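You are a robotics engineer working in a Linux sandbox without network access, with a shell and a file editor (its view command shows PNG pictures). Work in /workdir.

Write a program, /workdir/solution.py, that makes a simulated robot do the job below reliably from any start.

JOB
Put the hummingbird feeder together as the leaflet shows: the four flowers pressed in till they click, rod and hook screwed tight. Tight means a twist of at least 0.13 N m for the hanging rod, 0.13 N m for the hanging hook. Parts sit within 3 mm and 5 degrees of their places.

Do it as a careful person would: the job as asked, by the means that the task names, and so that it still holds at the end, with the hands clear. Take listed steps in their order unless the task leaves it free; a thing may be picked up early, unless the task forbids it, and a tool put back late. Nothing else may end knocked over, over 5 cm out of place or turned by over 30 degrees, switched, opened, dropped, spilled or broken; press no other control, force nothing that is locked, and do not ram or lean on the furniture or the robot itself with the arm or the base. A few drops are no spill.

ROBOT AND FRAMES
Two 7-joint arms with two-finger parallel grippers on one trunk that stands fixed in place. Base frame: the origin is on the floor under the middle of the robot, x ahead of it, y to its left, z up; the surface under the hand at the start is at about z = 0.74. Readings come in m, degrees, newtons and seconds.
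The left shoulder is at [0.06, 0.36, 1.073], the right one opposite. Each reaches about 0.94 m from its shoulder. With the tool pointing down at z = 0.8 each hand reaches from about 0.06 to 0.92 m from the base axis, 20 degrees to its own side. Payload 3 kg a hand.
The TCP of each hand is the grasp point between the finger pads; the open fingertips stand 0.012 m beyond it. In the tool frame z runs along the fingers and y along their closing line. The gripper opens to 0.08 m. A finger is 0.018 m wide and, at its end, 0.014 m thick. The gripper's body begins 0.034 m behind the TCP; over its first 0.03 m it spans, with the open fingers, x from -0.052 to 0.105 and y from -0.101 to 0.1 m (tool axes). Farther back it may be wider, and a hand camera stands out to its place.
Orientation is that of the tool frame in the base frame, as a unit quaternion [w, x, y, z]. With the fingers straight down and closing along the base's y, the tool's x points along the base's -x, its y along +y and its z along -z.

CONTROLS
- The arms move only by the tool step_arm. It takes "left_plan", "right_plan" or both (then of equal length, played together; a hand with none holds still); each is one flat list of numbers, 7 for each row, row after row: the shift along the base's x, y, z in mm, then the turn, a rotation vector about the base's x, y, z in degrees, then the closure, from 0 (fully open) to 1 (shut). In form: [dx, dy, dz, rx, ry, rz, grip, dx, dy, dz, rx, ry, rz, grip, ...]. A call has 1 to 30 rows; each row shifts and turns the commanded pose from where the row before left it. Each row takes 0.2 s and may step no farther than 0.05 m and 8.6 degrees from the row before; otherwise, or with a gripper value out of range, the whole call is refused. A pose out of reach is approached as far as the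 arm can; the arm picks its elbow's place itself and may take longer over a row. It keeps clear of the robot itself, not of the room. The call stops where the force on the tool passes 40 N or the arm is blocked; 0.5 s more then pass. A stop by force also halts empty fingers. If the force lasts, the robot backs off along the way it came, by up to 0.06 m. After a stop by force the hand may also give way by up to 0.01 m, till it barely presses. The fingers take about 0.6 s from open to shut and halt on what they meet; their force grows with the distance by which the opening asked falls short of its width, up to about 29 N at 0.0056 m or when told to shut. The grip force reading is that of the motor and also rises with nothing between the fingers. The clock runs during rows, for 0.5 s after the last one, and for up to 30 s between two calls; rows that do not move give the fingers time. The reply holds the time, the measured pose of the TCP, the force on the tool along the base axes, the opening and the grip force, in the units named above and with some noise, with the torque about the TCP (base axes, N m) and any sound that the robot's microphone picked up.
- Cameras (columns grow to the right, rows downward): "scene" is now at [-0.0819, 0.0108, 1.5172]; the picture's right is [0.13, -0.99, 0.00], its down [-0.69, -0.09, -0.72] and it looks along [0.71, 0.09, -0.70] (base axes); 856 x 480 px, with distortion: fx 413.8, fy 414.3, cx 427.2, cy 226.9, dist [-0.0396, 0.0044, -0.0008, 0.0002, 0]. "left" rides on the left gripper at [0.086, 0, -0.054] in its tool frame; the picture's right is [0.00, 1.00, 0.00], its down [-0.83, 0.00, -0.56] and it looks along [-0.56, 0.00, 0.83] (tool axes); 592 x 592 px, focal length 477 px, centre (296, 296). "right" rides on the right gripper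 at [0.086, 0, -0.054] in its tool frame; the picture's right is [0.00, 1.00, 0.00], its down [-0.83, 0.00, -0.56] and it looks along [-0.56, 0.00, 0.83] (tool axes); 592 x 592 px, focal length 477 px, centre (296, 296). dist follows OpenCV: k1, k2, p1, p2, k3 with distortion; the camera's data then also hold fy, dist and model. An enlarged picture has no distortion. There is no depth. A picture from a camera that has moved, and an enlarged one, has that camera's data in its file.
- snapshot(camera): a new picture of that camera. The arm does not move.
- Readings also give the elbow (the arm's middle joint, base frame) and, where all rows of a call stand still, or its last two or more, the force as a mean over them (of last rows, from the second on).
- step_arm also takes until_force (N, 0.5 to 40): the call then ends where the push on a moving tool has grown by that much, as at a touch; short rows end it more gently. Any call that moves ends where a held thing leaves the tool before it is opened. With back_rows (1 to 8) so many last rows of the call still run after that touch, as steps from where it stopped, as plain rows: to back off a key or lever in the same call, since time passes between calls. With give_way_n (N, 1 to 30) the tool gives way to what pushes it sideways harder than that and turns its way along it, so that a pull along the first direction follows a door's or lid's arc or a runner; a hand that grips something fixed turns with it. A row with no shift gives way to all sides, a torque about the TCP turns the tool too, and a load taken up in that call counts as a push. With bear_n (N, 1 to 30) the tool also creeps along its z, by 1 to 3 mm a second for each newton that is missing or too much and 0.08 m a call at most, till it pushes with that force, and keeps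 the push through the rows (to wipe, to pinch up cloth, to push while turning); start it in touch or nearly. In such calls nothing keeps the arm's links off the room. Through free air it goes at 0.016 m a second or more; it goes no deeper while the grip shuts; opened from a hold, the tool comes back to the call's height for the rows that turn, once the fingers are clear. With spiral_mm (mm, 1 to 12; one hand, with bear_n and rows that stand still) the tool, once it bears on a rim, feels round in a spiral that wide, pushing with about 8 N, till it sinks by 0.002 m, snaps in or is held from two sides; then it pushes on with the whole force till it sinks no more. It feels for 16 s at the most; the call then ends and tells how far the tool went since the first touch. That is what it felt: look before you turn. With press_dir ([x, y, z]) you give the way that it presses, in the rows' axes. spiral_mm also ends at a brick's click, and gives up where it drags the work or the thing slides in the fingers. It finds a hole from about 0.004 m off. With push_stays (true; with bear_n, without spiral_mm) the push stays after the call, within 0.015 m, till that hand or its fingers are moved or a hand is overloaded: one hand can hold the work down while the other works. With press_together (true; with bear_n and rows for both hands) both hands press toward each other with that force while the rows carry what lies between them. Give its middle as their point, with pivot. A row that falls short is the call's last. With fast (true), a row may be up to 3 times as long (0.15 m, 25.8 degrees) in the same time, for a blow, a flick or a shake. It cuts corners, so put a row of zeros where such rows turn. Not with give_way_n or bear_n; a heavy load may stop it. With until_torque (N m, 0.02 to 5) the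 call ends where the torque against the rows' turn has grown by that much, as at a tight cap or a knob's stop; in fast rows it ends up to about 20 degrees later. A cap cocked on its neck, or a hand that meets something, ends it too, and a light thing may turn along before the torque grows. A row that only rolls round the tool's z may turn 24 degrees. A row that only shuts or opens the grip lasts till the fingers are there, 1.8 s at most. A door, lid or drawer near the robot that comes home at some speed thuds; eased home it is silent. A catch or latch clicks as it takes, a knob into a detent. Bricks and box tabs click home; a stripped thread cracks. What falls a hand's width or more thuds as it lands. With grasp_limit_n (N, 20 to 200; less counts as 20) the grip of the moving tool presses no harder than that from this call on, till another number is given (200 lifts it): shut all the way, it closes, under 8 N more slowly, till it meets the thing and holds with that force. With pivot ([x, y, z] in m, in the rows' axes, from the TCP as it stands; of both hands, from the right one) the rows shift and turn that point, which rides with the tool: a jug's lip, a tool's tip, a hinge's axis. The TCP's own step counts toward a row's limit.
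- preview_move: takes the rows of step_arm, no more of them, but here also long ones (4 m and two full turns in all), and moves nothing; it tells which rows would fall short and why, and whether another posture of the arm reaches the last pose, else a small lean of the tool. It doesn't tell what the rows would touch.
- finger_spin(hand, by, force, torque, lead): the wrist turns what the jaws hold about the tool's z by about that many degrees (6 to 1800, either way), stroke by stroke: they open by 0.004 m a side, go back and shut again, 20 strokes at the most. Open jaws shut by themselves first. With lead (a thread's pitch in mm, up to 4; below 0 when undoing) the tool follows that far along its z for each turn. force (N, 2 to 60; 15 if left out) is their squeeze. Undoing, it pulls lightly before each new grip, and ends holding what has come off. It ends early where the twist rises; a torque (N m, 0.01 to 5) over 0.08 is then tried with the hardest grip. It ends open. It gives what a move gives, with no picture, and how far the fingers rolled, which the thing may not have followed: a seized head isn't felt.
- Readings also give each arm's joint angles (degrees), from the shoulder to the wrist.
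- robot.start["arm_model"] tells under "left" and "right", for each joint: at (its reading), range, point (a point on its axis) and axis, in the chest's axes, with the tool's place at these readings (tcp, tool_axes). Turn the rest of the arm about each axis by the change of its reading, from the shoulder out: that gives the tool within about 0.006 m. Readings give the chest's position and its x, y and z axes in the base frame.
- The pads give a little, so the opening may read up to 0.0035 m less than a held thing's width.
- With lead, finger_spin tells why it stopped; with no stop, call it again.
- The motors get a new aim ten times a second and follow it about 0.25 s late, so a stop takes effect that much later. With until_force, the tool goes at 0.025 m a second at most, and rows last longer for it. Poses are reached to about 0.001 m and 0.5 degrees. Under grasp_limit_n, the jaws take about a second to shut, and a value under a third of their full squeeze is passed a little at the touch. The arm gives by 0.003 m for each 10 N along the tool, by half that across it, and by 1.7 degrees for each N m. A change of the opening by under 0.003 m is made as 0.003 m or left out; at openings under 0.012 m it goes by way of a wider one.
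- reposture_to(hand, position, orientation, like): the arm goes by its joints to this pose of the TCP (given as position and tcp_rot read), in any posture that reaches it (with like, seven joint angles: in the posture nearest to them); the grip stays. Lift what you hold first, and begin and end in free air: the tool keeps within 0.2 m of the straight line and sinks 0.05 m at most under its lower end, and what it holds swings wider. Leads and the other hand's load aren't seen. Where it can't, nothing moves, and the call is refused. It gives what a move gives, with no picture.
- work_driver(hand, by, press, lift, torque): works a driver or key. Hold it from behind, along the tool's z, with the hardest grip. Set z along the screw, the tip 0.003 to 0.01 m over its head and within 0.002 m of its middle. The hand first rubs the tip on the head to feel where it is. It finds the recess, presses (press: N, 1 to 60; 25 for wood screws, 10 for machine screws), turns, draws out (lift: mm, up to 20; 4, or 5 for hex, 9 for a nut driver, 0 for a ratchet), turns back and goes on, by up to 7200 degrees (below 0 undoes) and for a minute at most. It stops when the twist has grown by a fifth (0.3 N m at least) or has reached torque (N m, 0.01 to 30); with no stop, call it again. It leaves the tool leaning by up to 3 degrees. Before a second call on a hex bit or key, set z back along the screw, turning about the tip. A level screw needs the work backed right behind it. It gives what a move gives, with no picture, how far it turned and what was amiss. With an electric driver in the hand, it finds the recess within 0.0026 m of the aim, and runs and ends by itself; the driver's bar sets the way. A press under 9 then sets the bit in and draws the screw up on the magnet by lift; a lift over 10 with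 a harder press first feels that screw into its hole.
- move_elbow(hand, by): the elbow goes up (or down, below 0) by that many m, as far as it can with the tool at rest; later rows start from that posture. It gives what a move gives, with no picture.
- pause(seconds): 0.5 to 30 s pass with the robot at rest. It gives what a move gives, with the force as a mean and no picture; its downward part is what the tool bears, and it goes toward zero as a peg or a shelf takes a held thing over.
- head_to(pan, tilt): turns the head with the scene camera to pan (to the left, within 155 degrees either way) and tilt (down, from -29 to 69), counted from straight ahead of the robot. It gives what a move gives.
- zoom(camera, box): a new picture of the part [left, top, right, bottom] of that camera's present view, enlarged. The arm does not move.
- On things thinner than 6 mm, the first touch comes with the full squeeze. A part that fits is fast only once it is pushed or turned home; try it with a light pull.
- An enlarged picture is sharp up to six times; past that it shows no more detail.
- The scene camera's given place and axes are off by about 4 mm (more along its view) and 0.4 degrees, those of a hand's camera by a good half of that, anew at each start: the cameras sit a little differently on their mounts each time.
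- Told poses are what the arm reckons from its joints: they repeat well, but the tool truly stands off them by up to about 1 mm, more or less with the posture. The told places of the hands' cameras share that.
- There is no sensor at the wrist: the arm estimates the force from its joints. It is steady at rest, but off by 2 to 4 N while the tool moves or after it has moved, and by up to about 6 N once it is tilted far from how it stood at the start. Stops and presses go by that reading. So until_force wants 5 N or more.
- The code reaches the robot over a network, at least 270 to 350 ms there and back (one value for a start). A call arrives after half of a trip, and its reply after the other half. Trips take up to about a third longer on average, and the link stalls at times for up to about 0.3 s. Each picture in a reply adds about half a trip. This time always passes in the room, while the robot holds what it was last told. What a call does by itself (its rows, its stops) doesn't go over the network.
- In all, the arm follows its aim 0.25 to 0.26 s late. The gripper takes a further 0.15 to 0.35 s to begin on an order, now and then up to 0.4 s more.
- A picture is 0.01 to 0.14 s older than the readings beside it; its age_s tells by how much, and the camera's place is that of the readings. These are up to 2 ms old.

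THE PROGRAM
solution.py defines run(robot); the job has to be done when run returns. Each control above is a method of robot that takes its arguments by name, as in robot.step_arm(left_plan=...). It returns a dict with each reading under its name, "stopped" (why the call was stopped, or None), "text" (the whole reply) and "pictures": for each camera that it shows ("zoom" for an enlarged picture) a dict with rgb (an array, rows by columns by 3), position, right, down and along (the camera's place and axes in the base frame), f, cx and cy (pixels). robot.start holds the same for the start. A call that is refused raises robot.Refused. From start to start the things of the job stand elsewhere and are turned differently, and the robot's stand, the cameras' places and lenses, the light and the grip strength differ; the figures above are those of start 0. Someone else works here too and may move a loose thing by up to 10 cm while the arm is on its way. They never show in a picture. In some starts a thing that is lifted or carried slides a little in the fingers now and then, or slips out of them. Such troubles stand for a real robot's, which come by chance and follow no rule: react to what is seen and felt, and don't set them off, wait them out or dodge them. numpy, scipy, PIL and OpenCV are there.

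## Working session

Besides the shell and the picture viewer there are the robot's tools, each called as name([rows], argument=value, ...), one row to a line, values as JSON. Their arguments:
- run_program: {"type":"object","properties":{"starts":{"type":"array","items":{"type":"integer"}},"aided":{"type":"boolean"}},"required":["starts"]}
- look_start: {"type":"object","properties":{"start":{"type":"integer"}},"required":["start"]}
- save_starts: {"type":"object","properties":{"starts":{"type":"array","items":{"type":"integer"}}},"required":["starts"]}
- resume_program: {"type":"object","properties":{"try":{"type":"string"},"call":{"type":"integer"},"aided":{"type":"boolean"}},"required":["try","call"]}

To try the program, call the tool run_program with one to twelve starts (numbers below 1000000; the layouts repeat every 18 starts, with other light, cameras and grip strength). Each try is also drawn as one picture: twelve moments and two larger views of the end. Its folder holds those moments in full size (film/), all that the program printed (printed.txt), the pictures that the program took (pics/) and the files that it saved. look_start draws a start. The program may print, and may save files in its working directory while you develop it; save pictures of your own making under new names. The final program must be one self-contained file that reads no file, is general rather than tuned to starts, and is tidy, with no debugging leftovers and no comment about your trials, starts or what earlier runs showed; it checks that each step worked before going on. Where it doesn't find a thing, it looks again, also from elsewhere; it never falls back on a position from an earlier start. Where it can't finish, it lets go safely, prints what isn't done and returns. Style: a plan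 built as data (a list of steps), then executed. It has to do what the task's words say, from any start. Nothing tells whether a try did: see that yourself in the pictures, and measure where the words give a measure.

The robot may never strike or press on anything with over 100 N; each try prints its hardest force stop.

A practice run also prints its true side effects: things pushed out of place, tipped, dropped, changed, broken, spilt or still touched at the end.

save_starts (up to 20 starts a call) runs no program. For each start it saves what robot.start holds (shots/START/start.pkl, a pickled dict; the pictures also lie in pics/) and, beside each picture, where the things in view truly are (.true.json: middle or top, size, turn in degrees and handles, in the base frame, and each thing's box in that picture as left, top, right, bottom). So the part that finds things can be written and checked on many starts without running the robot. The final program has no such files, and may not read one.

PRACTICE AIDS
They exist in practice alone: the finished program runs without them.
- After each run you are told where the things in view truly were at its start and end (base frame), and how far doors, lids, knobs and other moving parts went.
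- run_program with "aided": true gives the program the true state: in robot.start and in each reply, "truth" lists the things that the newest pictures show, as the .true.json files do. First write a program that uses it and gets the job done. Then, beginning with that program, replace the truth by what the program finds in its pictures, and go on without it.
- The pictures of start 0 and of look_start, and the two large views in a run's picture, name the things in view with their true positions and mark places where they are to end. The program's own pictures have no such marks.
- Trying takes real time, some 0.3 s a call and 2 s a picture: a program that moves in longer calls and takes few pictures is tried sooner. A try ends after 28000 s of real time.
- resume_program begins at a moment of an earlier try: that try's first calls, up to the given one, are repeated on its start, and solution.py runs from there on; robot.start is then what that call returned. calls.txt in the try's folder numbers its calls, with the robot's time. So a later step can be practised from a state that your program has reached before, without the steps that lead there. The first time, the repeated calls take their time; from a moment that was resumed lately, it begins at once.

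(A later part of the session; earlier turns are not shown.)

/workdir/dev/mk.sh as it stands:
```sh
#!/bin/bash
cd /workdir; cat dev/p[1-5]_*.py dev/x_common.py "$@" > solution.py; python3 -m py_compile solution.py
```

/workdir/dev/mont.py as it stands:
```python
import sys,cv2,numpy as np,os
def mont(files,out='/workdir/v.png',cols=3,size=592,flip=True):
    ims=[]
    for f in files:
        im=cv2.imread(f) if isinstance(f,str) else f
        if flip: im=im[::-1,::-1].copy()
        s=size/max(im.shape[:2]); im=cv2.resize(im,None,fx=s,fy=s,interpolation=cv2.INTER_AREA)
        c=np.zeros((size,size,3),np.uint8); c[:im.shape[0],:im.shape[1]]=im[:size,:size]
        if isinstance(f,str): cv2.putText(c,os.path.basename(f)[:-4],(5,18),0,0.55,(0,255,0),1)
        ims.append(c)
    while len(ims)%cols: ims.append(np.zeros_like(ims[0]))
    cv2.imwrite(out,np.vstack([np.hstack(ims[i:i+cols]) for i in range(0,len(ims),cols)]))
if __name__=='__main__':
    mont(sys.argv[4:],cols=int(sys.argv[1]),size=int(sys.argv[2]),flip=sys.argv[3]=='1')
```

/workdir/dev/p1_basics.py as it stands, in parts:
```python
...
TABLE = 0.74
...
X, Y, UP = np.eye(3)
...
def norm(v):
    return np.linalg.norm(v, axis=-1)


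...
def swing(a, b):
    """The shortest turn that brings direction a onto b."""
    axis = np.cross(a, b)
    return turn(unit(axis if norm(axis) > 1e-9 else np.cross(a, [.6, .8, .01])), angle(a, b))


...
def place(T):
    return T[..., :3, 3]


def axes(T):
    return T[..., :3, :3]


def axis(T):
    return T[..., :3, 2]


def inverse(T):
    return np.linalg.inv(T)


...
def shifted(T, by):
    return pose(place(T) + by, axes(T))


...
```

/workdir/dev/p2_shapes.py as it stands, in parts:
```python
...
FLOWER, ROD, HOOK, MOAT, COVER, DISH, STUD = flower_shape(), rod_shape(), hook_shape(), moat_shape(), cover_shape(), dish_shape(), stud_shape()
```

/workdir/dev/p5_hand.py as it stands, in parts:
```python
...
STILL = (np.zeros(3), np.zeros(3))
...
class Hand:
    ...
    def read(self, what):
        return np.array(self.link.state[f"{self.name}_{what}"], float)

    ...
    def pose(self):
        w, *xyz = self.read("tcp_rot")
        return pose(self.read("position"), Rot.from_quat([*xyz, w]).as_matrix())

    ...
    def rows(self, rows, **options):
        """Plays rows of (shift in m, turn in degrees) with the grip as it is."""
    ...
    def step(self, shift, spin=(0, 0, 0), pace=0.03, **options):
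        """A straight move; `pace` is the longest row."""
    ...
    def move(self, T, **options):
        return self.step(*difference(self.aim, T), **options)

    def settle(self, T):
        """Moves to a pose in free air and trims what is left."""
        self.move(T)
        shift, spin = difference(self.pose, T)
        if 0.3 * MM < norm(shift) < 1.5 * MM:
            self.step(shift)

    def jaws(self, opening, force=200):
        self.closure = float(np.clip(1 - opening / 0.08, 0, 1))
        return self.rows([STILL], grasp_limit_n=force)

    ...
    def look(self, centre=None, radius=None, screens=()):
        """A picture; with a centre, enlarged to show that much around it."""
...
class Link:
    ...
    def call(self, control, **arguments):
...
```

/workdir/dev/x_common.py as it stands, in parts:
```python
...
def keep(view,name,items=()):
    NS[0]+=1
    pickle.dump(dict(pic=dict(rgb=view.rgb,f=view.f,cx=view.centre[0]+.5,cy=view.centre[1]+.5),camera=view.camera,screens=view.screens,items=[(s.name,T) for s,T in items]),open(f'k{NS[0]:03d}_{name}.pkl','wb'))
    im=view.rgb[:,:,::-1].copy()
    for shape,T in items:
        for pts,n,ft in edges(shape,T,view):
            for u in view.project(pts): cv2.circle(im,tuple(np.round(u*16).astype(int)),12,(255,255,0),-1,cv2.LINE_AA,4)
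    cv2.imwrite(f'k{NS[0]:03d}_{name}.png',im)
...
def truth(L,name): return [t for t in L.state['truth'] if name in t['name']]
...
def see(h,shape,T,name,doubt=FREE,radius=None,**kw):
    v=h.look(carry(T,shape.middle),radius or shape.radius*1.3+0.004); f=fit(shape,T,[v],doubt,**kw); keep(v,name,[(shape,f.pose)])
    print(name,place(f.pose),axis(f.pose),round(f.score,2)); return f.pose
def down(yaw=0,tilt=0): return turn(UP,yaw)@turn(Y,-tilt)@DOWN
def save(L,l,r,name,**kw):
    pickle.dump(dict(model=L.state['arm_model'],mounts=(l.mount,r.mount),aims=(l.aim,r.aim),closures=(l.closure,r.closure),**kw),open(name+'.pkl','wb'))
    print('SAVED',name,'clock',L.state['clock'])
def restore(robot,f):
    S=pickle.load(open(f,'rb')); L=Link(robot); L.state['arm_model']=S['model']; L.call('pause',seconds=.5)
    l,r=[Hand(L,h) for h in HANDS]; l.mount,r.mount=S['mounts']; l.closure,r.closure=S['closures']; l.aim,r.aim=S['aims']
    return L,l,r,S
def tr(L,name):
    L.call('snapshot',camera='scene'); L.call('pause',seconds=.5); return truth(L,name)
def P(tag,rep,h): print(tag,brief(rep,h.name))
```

run_program(starts=[1], aided=true)

```text
start 1: the program ran to its end; ended at 158 s after 102 calls; force stops 0; side effects: none; picture: runs/009_start1/film.png
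truly, at the start (base frame, m): nectar dish middle [0.787, 0.116, 0.772], turned -88.0 degrees; feeder cover middle [0.655, 0.334, 0.752], turned -101.0 degrees; ant moat middle [0.767, -0.073, 0.76], turned -90.0 degrees; feeder flower middle [0.678, 0.029, 0.753], turned 14.0 degrees; feeder flower middle [0.638, -0.12, 0.751], turned 171.0 degrees; feeder flower middle [0.827, -0.26, 0.751], turned 171.0 degrees; feeder flower middle [0.641, -0.163, 0.751], turned -82.0 degrees; hanging rod middle [0.767, -0.135, 0.812], turned -90.0 degrees; hanging hook middle [0.671, -0.219, 0.778], turned -43.0 degrees; feeder parts board middle [0.735, -0.135, 0.753], turned -90.0 degrees
truly, at the end (base frame, m): nectar dish middle [0.583, 0.122, 0.772], turned -87.0 degrees; feeder cover middle [0.583, 0.121, 0.78], turned -103.0 degrees; ant moat middle [0.767, -0.073, 0.76], turned -90.0 degrees; feeder flower middle [0.678, 0.029, 0.753], turned 14.0 degrees; feeder flower middle [0.638, -0.12, 0.751], turned 171.0 degrees; feeder flower middle [0.571, 0.07, 0.781], turned 177.0 degrees; feeder flower middle [0.641, -0.163, 0.751], turned -82.0 degrees; hanging rod middle [0.767, -0.135, 0.812], turned -90.0 degrees; hanging hook middle [0.671, -0.219, 0.778], turned -43.0 degrees; feeder parts board middle [0.735, -0.135, 0.753], turned -90.0 degrees
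2, -3.6, 13.9] | wrist_torque: [-0.02, 0.17, 0.06] | opening: 0.0143 | finger_force: 43.1 | heard: snap
tip -0.0083 clock: 133.9 | position: [0.5689, 0.0702, 0.7962] | force: [-1.2, -2.1, 15.1] | wrist_torque: [-0.01, 0.15, 0.06] | opening: 0.0143 | finger_force: 42.8
tip -0.0083 clock: 135.5 | position: [0.5689, 0.0702, 0.7962] | force: [-2.7, -3.2, 19.0] | wrist_torque: [-0.02, 0.16, 0.04] | opening: 0.0143 | finger_force: 43.2
tip -0.0083 clock: 137.0 | position: [0.569, 0.0703, 0.7962] | force: [-3.4, -4.1, 21.0] | wrist_torque: [-0.05, 0.16, 0.04] | opening: 0.0143 | finger_force: 43.2
tip -0.0084 clock: 138.4 | position: [0.5692, 0.0705, 0.7961] | force: [-4.2, -4.6, 24.2] | wrist_torque: [-0.07, 0.15, 0.02] | opening: 0.0143 | finger_force: 42.9
tip -0.0096 clock: 140.0 | position: [0.5697, 0.0709, 0.7949] | force: [-4.3, -4.8, 25.1] | wrist_torque: [-0.01, 0.12, 0.02] | opening: 0.0143 | finger_force: 43.3
tip -0.0097 clock: 141.6 | position: [0.5698, 0.0709, 0.7948] | force: [-4.4, -6.1, 28.4] | wrist_torque: [0.02, 0.13, 0.03] | opening: 0.0146 | finger_force: 43.0
tip -0.01 clock: 143.1 | position: [0.5701, 0.0712, 0.7945] | force: [-3.7, -5.6, 29.2] | wrist_torque: [0.01, 0.12, 0.03] | opening: 0.0146 | finger_force: 43.0
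tip -0.0101 clock: 144.6 | position: [0.5702, 0.0713, 0.7944] | force: [-5.4, -4.7, 32.4] | wrist_torque: [0.04, 0.12, 0.03] | opening: 0.0146 | finger_force: 42.7
tip -0.0098 clock: 146.1 | position: [0.5702, 0.0712, 0.7947] | force: [-4.0, -5.6, 34.0] | wrist_torque: [-0.07, 0.16, 0.02] | opening: 0.0146 | finger_force: 43.2
tip -0.0098 clock: 147.6 | position: [0.5703, 0.0713, 0.7947] | force: [-4.9, -5.5, 37.3] | wrist_torque: [0.0, 0.15, 0.03] | opening: 0.0146 | finger_force: 43.2
seated [0.5707 0.0702 0.7702] [-0.0095 -0.0013  1.    ] 1.0
cover_r [0.5828 0.121  0.7684] [-0.0021 -0.0008  1.    ] 0.77
[ 0.0522 -0.0003  0.0019]
[{'name': 'feeder flower', 'centre': [0.678, 0.029, 0.753], 'size': [0.029, 0.029, 0.023], 'yaw': 14.0, 'tilt': 122, 'foot_top_z': [0.732, 0.774]}, {'name': 'feeder flower', 'centre': [0.638, -0.12, 0.751], 'size': [0.029, 0.029, 0.023], 'yaw': 171.0, 'tilt': 0, 'foot_top_z': [0.74, 0.763]}, {'name': 'feeder flower', 'centre': [0.571, 0.07, 0.781], 'size': [0.029, 0.029, 0.023], 'yaw': 177.0, 'tilt': 0, 'foot_top_z': [0.769, 0.792]}, {'name': 'feeder flower', 'centre': [0.641, -0.163, 0.751], 'size': [0.029, 0.029, 0.023], 'yaw': -82.0, 'tilt': 42, 'foot_top_z': [0.728, 0.773]}]
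SAVED C clock 158.2
```

```bash
cd /workdir; cut -c1-230 runs/009_start1/printed.txt | head -44; grep -n "" runs/009_start1/calls.txt | tail -4
```

```text
1.0 0.9735449735449735
tilt 0
dish [0.7869 0.1161 0.7402] [0.0014 0.0005 1.    ] 1.0
grip clock: 17.2 | position: [0.7863, 0.1163, 0.7868] | force: [-0.5, -1.0, -0.3] | wrist_torque: [0.0, 0.14, 0.08] | opening: 0.013 | finger_force: 43.1
lift clock: 18.6 | position: [0.7868, 0.1166, 0.8068] | force: [-1.5, 0.4, -3.5] | wrist_torque: [-0.19, 0.07, -0.17] | opening: 0.013 | finger_force: 43.0
ASTRAY [-0.0004 -0.0006 -0.0057] [-0.0837  0.2421 -0.1816] 50.0]
chest position: [0.0001, -0.0002, 1.0729]
chest axes: [[1.0, 0.0, 0.0], [0.0, 1.0, 0.0], [0.0, 0.0, 1.0]]
head pan, tilt: [7.5, 44.0]
stopped in row 2 (left hand): the force on the tool changed by as much as was asked; the commanded pose now lies on the row's line, as far along as the tool got
down clock: 24.5 | position: [0.5804, 0.1206, 0.7867] | force: [-0.7, 0.5, 0.0] | wrist_torque: [-0.18, 0.07, 0.05] | opening: 0.013 | finger_force: 43.3 | stopped in row 2 (left hand): the force on the tool changed by as much as 
dish2 [0.5811 0.1204 0.7403] [0.0001 0.0013 1.    ] 0.96
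stud2 [0.5811 0.1205 0.7403] [ 0.     -0.0001  1.    ] 0.6
cover [0.6555 0.3342 0.7399] [-0.0006  0.001   1.    ] 0.96
cover [0.6559 0.334  0.7403] [-0.0026  0.0007  1.    ] 0.89
grip clock: 43.4 | position: [0.6557, 0.3338, 0.7662] | force: [-0.4, 1.1, -0.8] | wrist_torque: [-0.25, 0.09, 0.12] | opening: 0.0288 | finger_force: 42.6
lift clock: 45.2 | position: [0.6563, 0.334, 0.8515] | force: [-0.1, 0.4, -2.4] | wrist_torque: [-0.16, 0.33, -0.03] | opening: 0.0 | finger_force: 32.9 | heard: thud | stopped in row 5 (left hand): the held thing left the tool; t
cover [0.6556 0.3349 0.7404] [-0.0016  0.0008  1.    ] 0.97
cover [0.6558 0.335  0.7402] [-0.0037  0.0007  1.    ] 0.87
grip clock: 60.2 | position: [0.6555, 0.3349, 0.7667] | force: [-1.2, -2.0, -1.8] | wrist_torque: [0.22, -0.05, 0.18] | opening: 0.0285 | finger_force: 42.8
lift clock: 62.0 | position: [0.6562, 0.335, 0.8518] | force: [-0.4, 0.0, -3.5] | wrist_torque: [-0.04, 0.16, -0.02] | opening: 0.0285 | finger_force: 43.6
held [0.6562 0.335  0.8255] [-0.0009  0.003   1.    ] 0.81
ASTRAY [-0.0004 -0.0002 -0.0108] [ 0.1324 -0.1593  0.2888] 0.0]
chest position: [0.0001, -0.0002, 1.0729]
chest axes: [[1.0, 0.0, 0.0], [0.0, 1.0, 0.0], [0.0, 0.0, 1.0]]
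head pan, tilt: [7.5, 44.0]
stopped in row 14 (left hand): the force on the tool changed by as much as was asked; the commanded pose now lies on the row's line, as far along as the tool got
on clock: 71.2 | position: [0.5821, 0.1202, 0.7943] | force: [-1.6, -0.3, -0.4] | wrist_torque: [0.03, -0.01, -0.02] | opening: 0.0285 | finger_force: 43.3 | stopped in row 14 (left hand): the force on the tool changed by as much 
cover at [0.5821 0.1202 0.768 ]
ASTRAY [-0.0002  0.0002 -0.0079] [ 0.0002  0.2292 -0.2292] ]
chest position: [0.0, -0.0002, 1.0729]
chest axes: [[1.0, 0.0, 0.0001], [0.0, 1.0, 0.0], [-0.0001, 0.0, 1.0]]
head pan, tilt: [7.5, 44.0]
stopped in row 6 (left hand): the force on the tool changed by as much as was asked; the commanded pose now lies on the row's line, as far along as the tool got
on clock: 73.4 | position: [0.5823, 0.12, 0.7942] | force: [-0.9, 1.6, -1.1] | wrist_torque: [-0.39, 0.09, -0.07] | opening: 0.0285 | finger_force: 42.7 | stopped in row 6 (left hand): the force on the tool changed by as much as w
cover at [0.5824 0.12   0.7679]
placed [0.5819 0.1198 0.7683] [0.0001 0.0013 1.    ] 0.84
[{'name': 'feeder cover', 'centre': [0.582, 0.12, 0.78], 'size': [0.192, 0.192, 0.024], 'yaw': -104.0, 'tilt': 0, 'foot_top_z': [0.768, 0.792]}]
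SAVED A clock 83.4
flower [ 0.8272 -0.2602  0.7405] [-0.0087  0.0027  1.    ] 0.99
grip clock: 100.3 | position: [0.826, -0.2597, 0.7669] | force: [-0.7, -0.6, 0.8] | wrist_torque: [0.14, -0.1, 0.07] | opening: 0.0143 | finger_force: 42.7
lift clock: 102.9 | position: [0.8264, -0.2596, 0.9277] | force: [1.1, -0.9, -0.2] | wrist_torque: [0.09, 0.15, -0.02] | opening: 0.0143 | finger_force: 42.6
heldf [ 0.8273 -0.2596  0.901 ] [0.004  0.0092 1.    ] 0.69
[[-0.9932  0.1163 -0.0062 -0.0008]
99:99 153.9 s zoom
100:100 156.3 s step_arm
101:101 156.6 s snapshot
102:102 158.2 s pause
```

```bash
cd /workdir; python3 dev/mont.py 3 500 1 runs/009_start1/k0*{above,placed,port,pressed,seated,heldf}.png
```

```text
(no output)
```

View /workdir/v.png

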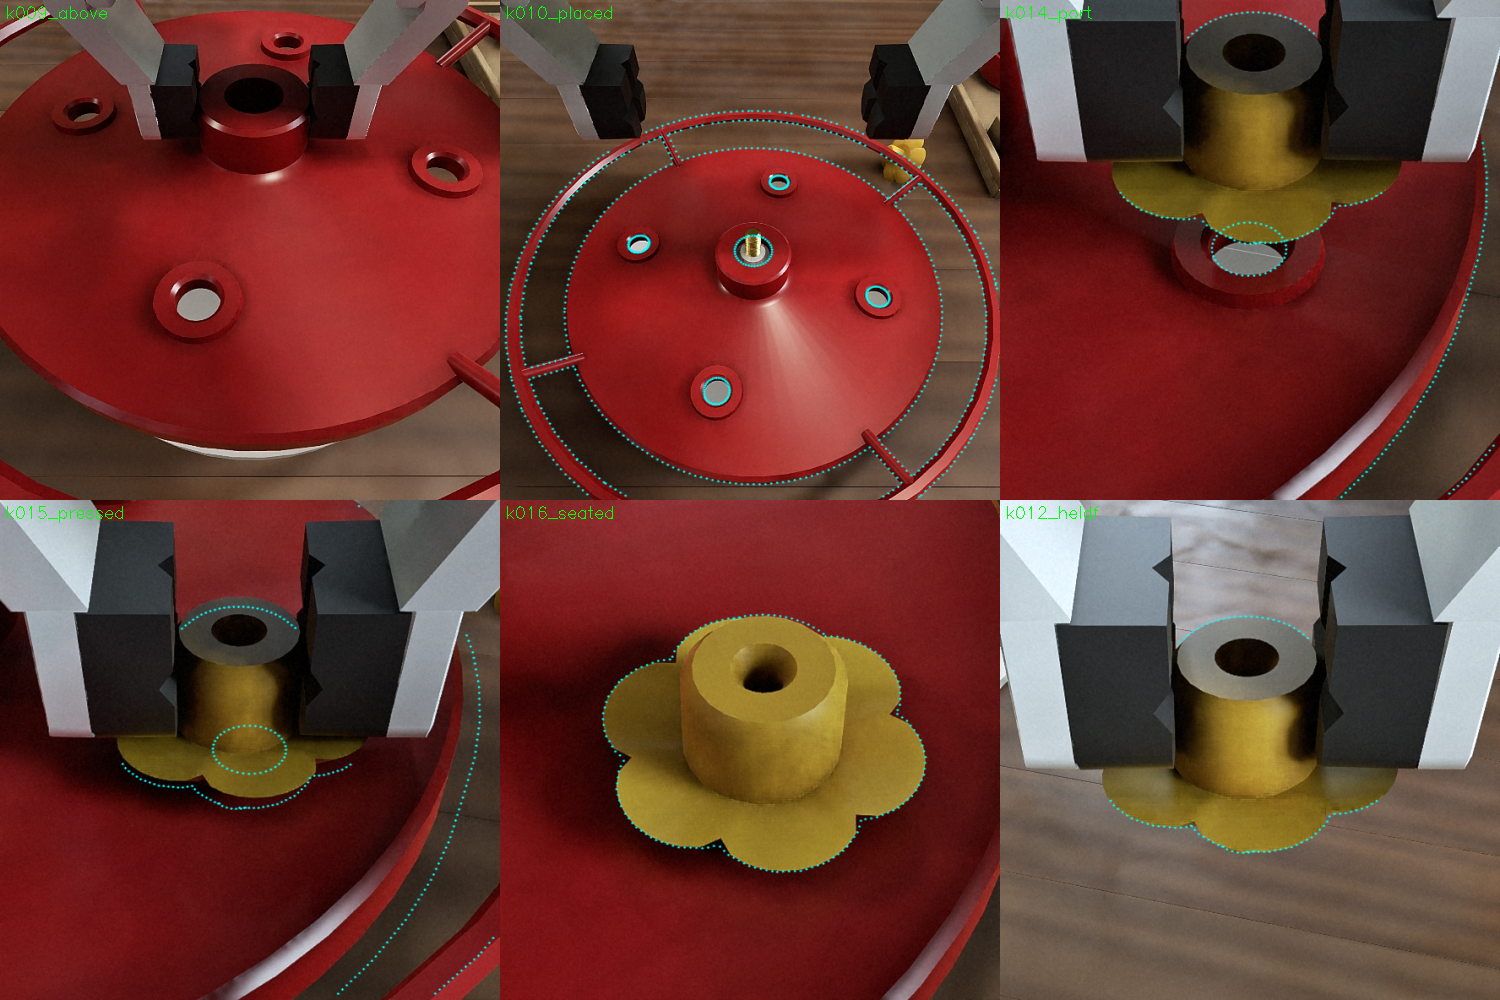

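```bash
cd /workdir; grep -E "^tip|SAVED|cover_r" runs/009_start1/printed.txt | cut -c1-230 | head -24; grep -n " 83\.\| 11[0-4]\." runs/009_start1/calls.txt
```

```text
SAVED A clock 83.4
cover_r [0.5817 0.1197 0.7678] [-0. -0.  1.] 0.81
SAVED B clock 113.4
tip 0.0025 clock: 115.6 | position: [0.5683, 0.069, 0.807] | force: [0.5, -0.7, -0.1] | wrist_torque: [0.12, 0.16, -0.05] | opening: 0.0143 | finger_force: 43.0
tip 0.0004 clock: 117.1 | position: [0.5683, 0.0692, 0.8049] | force: [0.7, -0.9, 0.3] | wrist_torque: [-0.07, -0.01, -0.01] | opening: 0.0143 | finger_force: 42.7
tip -0.0006 clock: 118.6 | position: [0.5681, 0.0691, 0.8039] | force: [0.6, -0.6, 0.8] | wrist_torque: [0.06, -0.01, -0.01] | opening: 0.0143 | finger_force: 43.2
tip -0.0022 clock: 120.2 | position: [0.5682, 0.0691, 0.8023] | force: [0.9, -0.9, 1.5] | wrist_torque: [0.04, 0.08, -0.04] | opening: 0.0143 | finger_force: 42.8
tip -0.0036 clock: 121.7 | position: [0.5681, 0.0692, 0.8009] | force: [1.0, -1.0, 1.5] | wrist_torque: [-0.08, 0.04, 0.02] | opening: 0.0143 | finger_force: 43.1
tip -0.0049 clock: 123.2 | position: [0.5683, 0.0695, 0.7996] | force: [0.9, -1.0, 1.3] | wrist_torque: [0.03, 0.08, -0.21] | opening: 0.0143 | finger_force: 42.6
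tip -0.0062 clock: 124.8 | position: [0.5683, 0.0693, 0.7983] | force: [0.6, -1.3, 1.5] | wrist_torque: [0.12, 0.04, -0.13] | opening: 0.0143 | finger_force: 43.0
tip -0.0071 clock: 126.2 | position: [0.5686, 0.0695, 0.7974] | force: [0.3, -1.8, 3.6] | wrist_torque: [0.1, 0.03, -0.01] | opening: 0.0143 | finger_force: 42.8
tip -0.0072 clock: 127.7 | position: [0.5687, 0.0696, 0.7973] | force: [0.2, -1.6, 5.7] | wrist_torque: [0.09, 0.03, -0.01] | opening: 0.0143 | finger_force: 43.3
tip -0.0073 clock: 129.2 | position: [0.5689, 0.0698, 0.7972] | force: [-1.4, -3.3, 10.0] | wrist_torque: [0.07, 0.06, -0.01] | opening: 0.0143 | finger_force: 42.9
tip -0.0074 clock: 130.7 | position: [0.569, 0.0697, 0.7971] | force: [0.5, -1.3, 10.6] | wrist_torque: [0.05, 0.06, 0.02] | opening: 0.0143 | finger_force: 43.3
tip -0.0083 clock: 132.3 | position: [0.5688, 0.0702, 0.7962] | force: [-2.2, -3.6, 13.9] | wrist_torque: [-0.02, 0.17, 0.06] | opening: 0.0143 | finger_force: 43.1 | heard: snap
tip -0.0083 clock: 133.9 | position: [0.5689, 0.0702, 0.7962] | force: [-1.2, -2.1, 15.1] | wrist_torque: [-0.01, 0.15, 0.06] | opening: 0.0143 | finger_force: 42.8
tip -0.0083 clock: 135.5 | position: [0.5689, 0.0702, 0.7962] | force: [-2.7, -3.2, 19.0] | wrist_torque: [-0.02, 0.16, 0.04] | opening: 0.0143 | finger_force: 43.2
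tip -0.0083 clock: 137.0 | position: [0.569, 0.0703, 0.7962] | force: [-3.4, -4.1, 21.0] | wrist_torque: [-0.05, 0.16, 0.04] | opening: 0.0143 | finger_force: 43.2
tip -0.0084 clock: 138.4 | position: [0.5692, 0.0705, 0.7961] | force: [-4.2, -4.6, 24.2] | wrist_torque: [-0.07, 0.15, 0.02] | opening: 0.0143 | finger_force: 42.9
tip -0.0096 clock: 140.0 | position: [0.5697, 0.0709, 0.7949] | force: [-4.3, -4.8, 25.1] | wrist_torque: [-0.01, 0.12, 0.02] | opening: 0.0143 | finger_force: 43.3
tip -0.0097 clock: 141.6 | position: [0.5698, 0.0709, 0.7948] | force: [-4.4, -6.1, 28.4] | wrist_torque: [0.02, 0.13, 0.03] | opening: 0.0146 | finger_force: 43.0
tip -0.01 clock: 143.1 | position: [0.5701, 0.0712, 0.7945] | force: [-3.7, -5.6, 29.2] | wrist_torque: [0.01, 0.12, 0.03] | opening: 0.0146 | finger_force: 43.0
tip -0.0101 clock: 144.6 | position: [0.5702, 0.0713, 0.7944] | force: [-5.4, -4.7, 32.4] | wrist_torque: [0.04, 0.12, 0.03] | opening: 0.0146 | finger_force: 42.7
tip -0.0098 clock: 146.1 | position: [0.5702, 0.0712, 0.7947] | force: [-4.0, -5.6, 34.0] | wrist_torque: [-0.07, 0.16, 0.02] | opening: 0.0146 | finger_force: 43.2
53:53 83.4 s step_arm
54:54 83.8 s snapshot
68:68 110.1 s zoom
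69:69 111.9 s step_arm
70:70 113.4 s step_arm
71:71 113.9 s zoom
```

```bash
cd /workdir; cat > dev/x3.py <<'E'
def run(robot):
    L,l,r,S=restore(robot,'/workdir/runs/009_start1/C.pkl'); C=S['C']
    r.move(pose([.6,-.05,1.0],down(15)))
    r.move(pose(place(C)+[0,0,.2],down(15))); r.move(pose(place(C)+[0,0,.06],down(15)))
    C=see(r,COVER,C,'cover',(5,5,2,.3,.3,3)); St=see(r,STUD,pose([*place(C)[:2],TABLE]),'stud',(3,3,.3,.1,.1,.1),radius=.02)
    r.move(pose(place(C)+[0,0,.22],down(15)))
    for _ in range(4):
        t=tr(L,'rod')[0]; Rd=pose(t['centre'][:2]+[.748])
        r.jaws(.05); r.move(pose(place(Rd)+[0,0,.2],down(15))); Rd=see(r,ROD,Rd,'rod',(5,5,1,1,1,.1))
        r.move(pose(place(Rd)+[0,0,.145],down(15))); Rd=see(r,ROD,Rd,'rod',(5,5,1,1,1,.1))
        if norm(place(Rd)[:2]-tr(L,'rod')[0]['centre'][:2])>.003: continue
        G=pose([*place(Rd)[:2],.748+.098],down(15)); P('appr',r.move(G,until_force=6),r); P('grip',r.jaws(0),r); g=inverse(r.pose)@Rd
        P('lift',r.step(UP*.03,pace=.005),r); P('lift',r.step(UP*.07),r)
        if r.opening>.01: break
    g=inverse(r.pose)@see(r,ROD,r.pose@g,'heldrod',(2,2,2,3,3,.1)); print(g); keep(r.look(),'heldrod')
    top=np.array([*place(St)[:2],TABLE+.064])
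    E=pose(top+UP*.04,swing(axis(r.pose@g),UP)@axes(r.pose@g)); r.move(E@inverse(g)); r.settle(shifted(E,-UP*.035)@inverse(g))
    v=r.look(top,.03); keep(v,'over',[(ROD,r.pose@g),(STUD,St)])
    P('down',r.step(-UP*.02,until_force=5,pace=.002),r); print('foot',place(r.pose@g)-top)
    save(L,l,r,'D',C=C,St=St,g=g,top=top,T0=S['T0'])
    for i in range(8):
        rep=L.call('finger_spin',hand='right',by=360,force=15,lead=1.0); r.aim=r.pose
        P('spin',rep,r); print('foot',place(r.pose@g)-top,tr(L,'rod'),truth(L,'dish'))
        if 'twist' in rep['text'] and i>3: break
    keep(r.look(top,.04),'end')
E
dev/mk.sh dev/x3.py
```

```text
(no output)
```

resume_program(try="009_start1", call=102, aided=true)

```text
start 1: the program ran to its end; ended at 258 s after 52 calls; force stops 0; side effects: none; picture: runs/010_start1/film.png
truly, at the start (base frame, m): nectar dish middle [0.787, 0.116, 0.772], turned -88.0 degrees; feeder cover middle [0.655, 0.334, 0.752], turned -101.0 degrees; ant moat middle [0.767, -0.073, 0.76], turned -90.0 degrees; feeder flower middle [0.678, 0.029, 0.753], turned 14.0 degrees; feeder flower middle [0.638, -0.12, 0.751], turned 171.0 degrees; feeder flower middle [0.827, -0.26, 0.751], turned 171.0 degrees; feeder flower middle [0.641, -0.163, 0.751], turned -82.0 degrees; hanging rod middle [0.767, -0.135, 0.812], turned -90.0 degrees; hanging hook middle [0.671, -0.219, 0.778], turned -43.0 degrees; feeder parts board middle [0.735, -0.135, 0.753], turned -90.0 degrees
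truly, at the end (base frame, m): nectar dish middle [0.582, 0.122, 0.772], turned -87.0 degrees; feeder cover middle [0.582, 0.122, 0.78], turned -102.0 degrees; ant moat middle [0.767, -0.073, 0.76], turned -90.0 degrees; feeder flower middle [0.678, 0.029, 0.753], turned 14.0 degrees; feeder flower middle [0.638, -0.12, 0.751], turned 171.0 degrees; feeder flower middle [0.571, 0.071, 0.781], turned 177.0 degrees; feeder flower middle [0.641, -0.163, 0.751], turned -82.0 degrees; hanging rod middle [0.563, 0.108, 0.859], turned -152.0 degrees; hanging hook middle [0.671, -0.219, 0.778], turned -43.0 degrees; feeder parts board middle [0.735, -0.135, 0.753], turned -90.0 degrees
', 'centre': [0.563, 0.108, 0.859], 'size': [0.022, 0.022, 0.129], 'yaw': -152.0, 'tilt': 23, 'foot_top_z': [0.795, 0.924]}] [{'name': 'nectar dish', 'centre': [0.582, 0.122, 0.772], 'size': [0.148, 0.148, 0.064], 'yaw': -87.0, 'tilt': 0, 'foot_top_z': [0.74, 0.804]}]
spin clock: 241.4 | position: [0.5789, 0.1227, 0.9027] | force: [0.6, -0.2, 1.6] | wrist_torque: [0.1, 0.03, 0.08] | opening: 0.0006 | finger_force: 0.1 | fingers rolled: 0.0 | strokes: 0 | stopped: the jaws are shut, and hold nothing
foot [-0.0021  0.0007 -0.0013] [{'name': 'hanging rod', 'centre': [0.563, 0.108, 0.859], 'size': [0.022, 0.022, 0.129], 'yaw': -152.0, 'tilt': 23, 'foot_top_z': [0.795, 0.924]}] [{'name': 'nectar dish', 'centre': [0.582, 0.122, 0.772], 'size': [0.148, 0.148, 0.064], 'yaw': -87.0, 'tilt': 0, 'foot_top_z': [0.74, 0.804]}]
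spin clock: 245.8 | position: [0.5789, 0.1227, 0.9027] | force: [0.6, -0.2, 1.6] | wrist_torque: [0.09, 0.03, 0.08] | opening: 0.0006 | finger_force: 0.1 | fingers rolled: 0.0 | strokes: 0 | stopped: the jaws are shut, and hold nothing
foot [-0.0021  0.0007 -0.0013] [{'name': 'hanging rod', 'centre': [0.563, 0.108, 0.859], 'size': [0.022, 0.022, 0.129], 'yaw': -152.0, 'tilt': 23, 'foot_top_z': [0.795, 0.924]}] [{'name': 'nectar dish', 'centre': [0.582, 0.122, 0.772], 'size': [0.148, 0.148, 0.064], 'yaw': -87.0, 'tilt': 0, 'foot_top_z': [0.74, 0.804]}]
spin clock: 250.3 | position: [0.5789, 0.1227, 0.9027] | force: [0.6, -0.1, 1.6] | wrist_torque: [0.09, 0.03, 0.08] | opening: 0.0006 | finger_force: 0.1 | fingers rolled: 0.0 | strokes: 0 | stopped: the jaws are shut, and hold nothing
foot [-0.0021  0.0007 -0.0013] [{'name': 'hanging rod', 'centre': [0.563, 0.108, 0.859], 'size': [0.022, 0.022, 0.129], 'yaw': -152.0, 'tilt': 23, 'foot_top_z': [0.795, 0.924]}] [{'name': 'nectar dish', 'centre': [0.582, 0.122, 0.772], 'size': [0.148, 0.148, 0.064], 'yaw': -87.0, 'tilt': 0, 'foot_top_z': [0.74, 0.804]}]
spin clock: 254.7 | position: [0.5789, 0.1227, 0.9027] | force: [0.6, -0.1, 1.6] | wrist_torque: [0.09, 0.02, 0.08] | opening: 0.0006 | finger_force: 0.1 | fingers rolled: 0.0 | strokes: 0 | stopped: the jaws are shut, and hold nothing
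foot [-0.0021  0.0007 -0.0013] [{'name': 'hanging rod', 'centre': [0.563, 0.108, 0.859], 'size': [0.022, 0.022, 0.129], 'yaw': -152.0, 'tilt': 23, 'foot_top_z': [0.795, 0.924]}] [{'name': 'nectar dish', 'centre': [0.582, 0.122, 0.772], 'size': [0.148, 0.148, 0.064], 'yaw': -87.0, 'tilt': 0, 'foot_top_z': [0.74, 0.804]}]
```

```bash
cd /workdir; cut -c1-330 runs/010_start1/printed.txt | head -34; python3 dev/mont.py 3 500 1 runs/010_start1/k0*{stud,rod,over,end}.png
```

```text
cover [0.5831 0.121  0.768 ] [-0.0023 -0.0006  1.    ] 0.79
stud [0.5812 0.1213 0.74  ] [ 0. -0.  1.] 0.95
rod [ 0.7675 -0.135   0.747 ] [0.0014 0.0002 1.    ] 0.86
rod [ 0.7681 -0.135   0.7469] [0.0027 0.0008 1.    ] 0.91
appr clock: 185.3 | position: [0.7674, -0.1356, 0.8467] | force: [1.4, -1.3, 1.1] | wrist_torque: [0.04, 0.15, 0.07] | opening: 0.0496 | finger_force: 0.1
grip clock: 187.1 | position: [0.7674, -0.1356, 0.8469] | force: [1.5, -1.5, 1.3] | wrist_torque: [0.02, 0.06, 0.03] | opening: 0.0195 | finger_force: 43.1
lift clock: 189.6 | position: [0.7678, -0.1356, 0.8766] | force: [1.4, -1.6, 1.4] | wrist_torque: [0.11, 0.02, 0.05] | opening: 0.0195 | finger_force: 42.8
lift clock: 191.5 | position: [0.7676, -0.1358, 0.9464] | force: [1.2, 0.0, 0.4] | wrist_torque: [-0.13, 0.16, -0.15] | opening: 0.0195 | finger_force: 43.1
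heldrod [ 0.7681 -0.1349  0.8464] [ 0.014  -0.006   0.9999] 0.92
[[-0.9656 -0.2599 -0.0116 -0.0008]
 [-0.2598  0.9656 -0.0114  0.0009]
 [ 0.0142 -0.008  -0.9999  0.1   ]
 [ 0.      0.      0.      1.    ]]
ASTRAY [ 0.0004  0.0003 -0.0141] [-0.207  -0.0874 -0.0019] 0.0]
chest position: [0.0001, -0.0002, 1.0729]
chest axes: [[1.0, 0.0, 0.0], [0.0, 1.0, 0.0], [0.0, 0.0, 1.0]]
head pan, tilt: [7.5, 44.0]
stopped in row 6 (right hand): the force on the tool changed by as much as was asked; the commanded pose now lies on the row's line, as far along as the tool got
down clock: 202.1 | position: [0.5797, 0.1211, 0.9029] | force: [1.9, -0.1, 1.6] | wrist_torque: [0.02, 0.06, -0.04] | opening: 0.0195 | finger_force: 43.2 | stopped in row 6 (right hand): the force on the tool changed by as much as was asked; the commanded pose now lies on the row's line, as far along as the tool got
foot [ 0.0003  0.0005 -0.0011]
SAVED D clock 202.1
spin clock: 223.6 | position: [0.579, 0.1227, 0.9027] | force: [0.5, -0.1, 1.5] | wrist_torque: [0.1, 0.03, 0.08] | opening: 0.0006 | finger_force: 0.0 | fingers rolled: 90.0 | strokes: 2 | stopped: the grip shut on nothing
foot [-0.002   0.0007 -0.0013] [{'name': 'hanging rod', 'centre': [0.563, 0.108, 0.859], 'size': [0.022, 0.022, 0.129], 'yaw': -152.0, 'tilt': 23, 'foot_top_z': [0.795, 0.924]}] [{'name': 'nectar dish', 'centre': [0.582, 0.122, 0.772], 'size': [0.148, 0.148, 0.064], 'yaw': -87.0, 'tilt': 0, 'foot_top_z': [0.74, 0.804]}]
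spin clock: 228.0 | position: [0.579, 0.1227, 0.9027] | force: [0.6, -0.1, 1.5] | wrist_torque: [0.1, 0.03, 0.07] | opening: 0.0006 | finger_force: 0.0 | fingers rolled: 0.0 | strokes: 0 | stopped: the jaws are shut, and hold nothing
foot [-0.002   0.0007 -0.0013] [{'name': 'hanging rod', 'centre': [0.563, 0.108, 0.859], 'size': [0.022, 0.022, 0.129], 'yaw': -152.0, 'tilt': 23, 'foot_top_z': [0.795, 0.924]}] [{'name': 'nectar dish', 'centre': [0.582, 0.122, 0.772], 'size': [0.148, 0.148, 0.064], 'yaw': -87.0, 'tilt': 0, 'foot_top_z': [0.74, 0.804]}]
spin clock: 232.4 | position: [0.579, 0.1227, 0.9027] | force: [0.6, -0.1, 1.6] | wrist_torque: [0.11, 0.04, 0.08] | opening: 0.0006 | finger_force: 0.1 | fingers rolled: 0.0 | strokes: 0 | stopped: the jaws are shut, and hold nothing
foot [-0.002   0.0007 -0.0013] [{'name': 'hanging rod', 'centre': [0.563, 0.108, 0.859], 'size': [0.022, 0.022, 0.129], 'yaw': -152.0, 'tilt': 23, 'foot_top_z': [0.795, 0.924]}] [{'name': 'nectar dish', 'centre': [0.582, 0.122, 0.772], 'size': [0.148, 0.148, 0.064], 'yaw': -87.0, 'tilt': 0, 'foot_top_z': [0.74, 0.804]}]
spin clock: 236.9 | position: [0.579, 0.1227, 0.9027] | force: [0.6, -0.2, 1.6] | wrist_torque: [0.1, 0.03, 0.08] | opening: 0.0006 | finger_force: 0.0 | fingers rolled: 0.0 | strokes: 0 | stopped: the jaws are shut, and hold nothing
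foot [-0.002   0.0007 -0.0013] [{'name': 'hanging rod', 'centre': [0.563, 0.108, 0.859], 'size': [0.022, 0.022, 0.129], 'yaw': -152.0, 'tilt': 23, 'foot_top_z': [0.795, 0.924]}] [{'name': 'nectar dish', 'centre': [0.582, 0.122, 0.772], 'size': [0.148, 0.148, 0.064], 'yaw': -87.0, 'tilt': 0, 'foot_top_z': [0.74, 0.804]}]
spin clock: 241.4 | position: [0.5789, 0.1227, 0.9027] | force: [0.6, -0.2, 1.6] | wrist_torque: [0.1, 0.03, 0.08] | opening: 0.0006 | finger_force: 0.1 | fingers rolled: 0.0 | strokes: 0 | stopped: the jaws are shut, and hold nothing
foot [-0.0021  0.0007 -0.0013] [{'name': 'hanging rod', 'centre': [0.563, 0.108, 0.859], 'size': [0.022, 0.022, 0.129], 'yaw': -152.0, 'tilt': 23, 'foot_top_z': [0.795, 0.924]}] [{'name': 'nectar dish', 'centre': [0.582, 0.122, 0.772], 'size': [0.148, 0.148, 0.064], 'yaw': -87.0, 'tilt': 0, 'foot_top_z': [0.74, 0.804]}]
spin clock: 245.8 | position: [0.5789, 0.1227, 0.9027] | force: [0.6, -0.2, 1.6] | wrist_torque: [0.09, 0.03, 0.08] | opening: 0.0006 | finger_force: 0.1 | fingers rolled: 0.0 | strokes: 0 | stopped: the jaws are shut, and hold nothing
foot [-0.0021  0.0007 -0.0013] [{'name': 'hanging rod', 'centre': [0.563, 0.108, 0.859], 'size': [0.022, 0.022, 0.129], 'yaw': -152.0, 'tilt': 23, 'foot_top_z': [0.795, 0.924]}] [{'name': 'nectar dish', 'centre': [0.582, 0.122, 0.772], 'size': [0.148, 0.148, 0.064], 'yaw': -87.0, 'tilt': 0, 'foot_top_z': [0.74, 0.804]}]
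spin clock: 250.3 | position: [0.5789, 0.1227, 0.9027] | force: [0.6, -0.1, 1.6] | wrist_torque: [0.09, 0.03, 0.08] | opening: 0.0006 | finger_force: 0.1 | fingers rolled: 0.0 | strokes: 0 | stopped: the jaws are shut, and hold nothing
```

View /workdir/v.png

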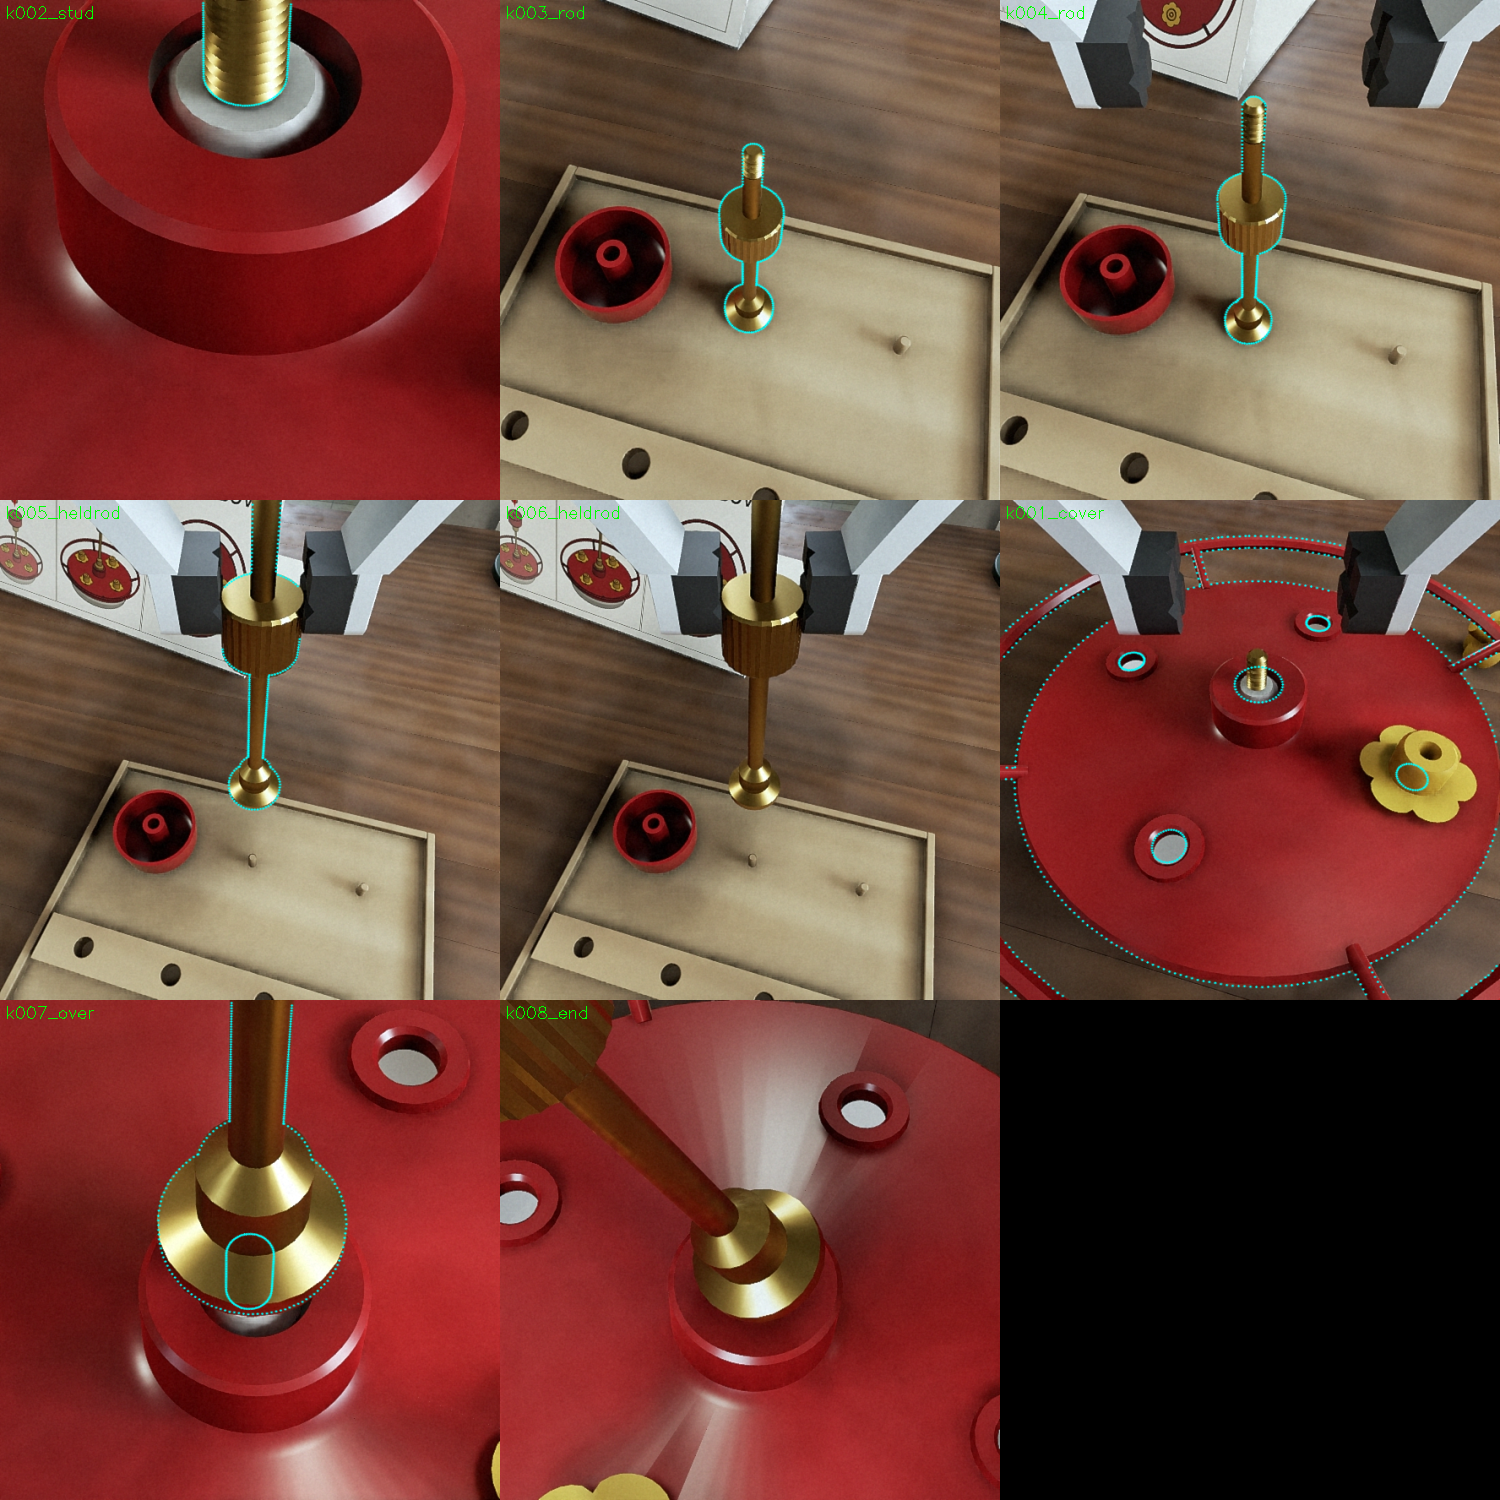

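```bash
cd /workdir; grep -B3 -A1 " 202\.1" runs/010_start1/calls.txt; cat > dev/x4.py <<'E'
def run(robot):
    L,l,r,S=restore(robot,'/workdir/runs/010_start1/D.pkl'); C=S['C']; g=S['g']
    r.step(UP*.005)
    top=np.array([.5829,.1212,TABLE+.064])
    E=pose(top+UP*.003,swing(axis(r.pose@g),UP)@axes(r.pose@g)); r.settle(E@inverse(g))
    print('foot',place(r.pose@g)-top)
    P('down',r.step(-UP*.02,until_force=5,pace=.002),r); print('foot',place(r.pose@g)-top)
    P('spiral',r.rows([STILL]*2,bear_n=10,spiral_mm=3),r); print('foot',place(r.pose@g)-top, tr(L,'rod'))
    print(r.read('joint angles'))
    piv=[float(v) for v in place(r.pose@g)-place(r.pose)]
    for i in range(3):
        piv=[float(v) for v in place(r.pose@g)-place(r.pose)]
        P('turn',r.rows([(0*X,-UP*7.5)]*8,bear_n=8,pivot=piv),r); print('foot',place(r.pose@g)-top,r.read('joint angles')[6],tr(L,'rod'),truth(L,'dish')[0]['yaw'])
    keep(r.look(top,.04),'end')
    P('pull',r.step(UP*.004,pace=.001),r); print('foot',place(r.pose@g)-top,tr(L,'rod'),truth(L,'dish'))
E
dev/mk.sh dev/x4.py
```

```text
126 197.9 s step_arm
127 199.4 s step_arm
128 199.8 s zoom
129 202.1 s step_arm
130 223.6 s finger_spin
```

resume_program(try="010_start1", call=129, aided=true)

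```text
start 1: the program ran to its end; ended at 236 s after 20 calls; force stops 0; side effects: hf rod is still touched; picture: runs/011_start1/film.png
truly, at the start (base frame, m): nectar dish middle [0.787, 0.116, 0.772], turned -88.0 degrees; feeder cover middle [0.655, 0.334, 0.752], turned -101.0 degrees; ant moat middle [0.767, -0.073, 0.76], turned -90.0 degrees; feeder flower middle [0.678, 0.029, 0.753], turned 14.0 degrees; feeder flower middle [0.638, -0.12, 0.751], turned 171.0 degrees; feeder flower middle [0.827, -0.26, 0.751], turned 171.0 degrees; feeder flower middle [0.641, -0.163, 0.751], turned -82.0 degrees; hanging rod middle [0.767, -0.135, 0.812], turned -90.0 degrees; hanging hook middle [0.671, -0.219, 0.778], turned -43.0 degrees; feeder parts board middle [0.735, -0.135, 0.753], turned -90.0 degrees
truly, at the end (base frame, m): nectar dish middle [0.588, 0.123, 0.773], turned -90.0 degrees; feeder cover middle [0.588, 0.123, 0.781], turned -105.0 degrees; ant moat middle [0.767, -0.073, 0.76], turned -90.0 degrees; feeder flower middle [0.678, 0.029, 0.753], turned 14.0 degrees; feeder flower middle [0.638, -0.12, 0.751], turned 171.0 degrees; feeder flower middle [0.574, 0.073, 0.782], turned 174.0 degrees; feeder flower middle [0.641, -0.163, 0.751], turned -82.0 degrees; hanging rod middle [0.588, 0.123, 0.863], turned 148.0 degrees; hanging hook middle [0.671, -0.219, 0.778], turned -43.0 degrees; feeder parts board middle [0.735, -0.135, 0.753], turned -90.0 degrees
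clock: 208.1 | position: [0.5809, 0.1208, 0.9049] | force: [0.0, 0.7, 0.9] | wrist_torque: [-0.2, 0.05, -0.05] | opening: 0.0192 | finger_force: 42.8 | stopped in row 5 (right hand): the force on the tool changed by as much as was asked; the commanded pose now lies on the row's line, as far along as the tool got
foot [-0.0003 -0.0008  0.0009]
ASTRAY [-0.0039  0.0015  0.0062] [-0.4016  0.4104  0.1083]  first touch: [0.0037, -0.0015, -0.0065]
chest position: [0.0001, -0.0002, 1.0729]
chest axes: [[1.0, 0.0, 0.0], [0.0, 1.0, 0.0], [0.0, 0.0, 1.0]]
head pan, tilt: [7.5, 44.0]
stopped in row 2 (right hand): it sank and bears again, or is held from two sides; the commanded pose is now the measured one
spiral clock: 216.9 | position: [0.5848, 0.1193, 0.8987] | force: [1.2, -0.4, 2.2] | wrist_torque: [0.05, 0.08, 0.0] | opening: 0.0192 | finger_force: 42.9 | the right tool went since the first touch: [0.0037, -0.0015, -0.0065] | stopped in row 2 (right hand): it sank and bears again, or is held from two sides; the commanded pose is now the measured one
foot [ 0.0043 -0.0016 -0.0053] [{'name': 'hanging rod', 'centre': [0.584, 0.119, 0.863], 'size': [0.022, 0.022, 0.129], 'yaw': -90.0, 'tilt': 0, 'foot_top_z': [0.798, 0.927]}]
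[36.1 39.3  8.1 87.4 -7.7 53.3 31.9]
turn clock: 221.3 | position: [0.5858, 0.1221, 0.8983] | force: [0.2, 0.2, 8.2] | wrist_torque: [-0.05, 0.2, 0.05] | opening: 0.0192 | finger_force: 43.5
foot [ 0.0048 -0.0006 -0.0057] 87.1 [{'name': 'hanging rod', 'centre': [0.585, 0.122, 0.862], 'size': [0.022, 0.022, 0.129], 'yaw': -150.0, 'tilt': 0, 'foot_top_z': [0.798, 0.927]}] -90.0
turn clock: 225.8 | position: [0.5889, 0.1223, 0.8985] | force: [-0.1, -3.0, 4.6] | wrist_torque: [0.1, 0.11, -0.17] | opening: 0.0192 | finger_force: 42.9
foot [ 0.0048 -0.0014 -0.0055] 119.9 [] -89.0
turn clock: 228.9 | position: [0.5881, 0.1228, 0.8982] | force: [0.4, -2.0, 6.1] | wrist_torque: [-0.11, 0.13, 0.05] | opening: 0.0192 | finger_force: 43.4
foot [ 0.0042 -0.0006 -0.0058] 119.9 [] -90.0
pull clock: 233.8 | position: [0.5879, 0.1225, 0.8994] | force: [-0.2, -0.3, -0.9] | wrist_torque: [-0.16, -0.12, -0.1] | opening: 0.0192 | finger_force: 43.7
foot [ 0.0039 -0.001  -0.0046] [{'name': 'hanging rod', 'centre': [0.588, 0.123, 0.863], 'size': [0.022, 0.022, 0.129], 'yaw': 148.0, 'tilt': 0, 'foot_top_z': [0.799, 0.928]}] [{'name': 'nectar dish', 'centre': [0.588, 0.123, 0.773], 'size': [0.148, 0.148, 0.064], 'yaw': -90.0, 'tilt': 0, 'foot_top_z': [0.741, 0.805]}]
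```

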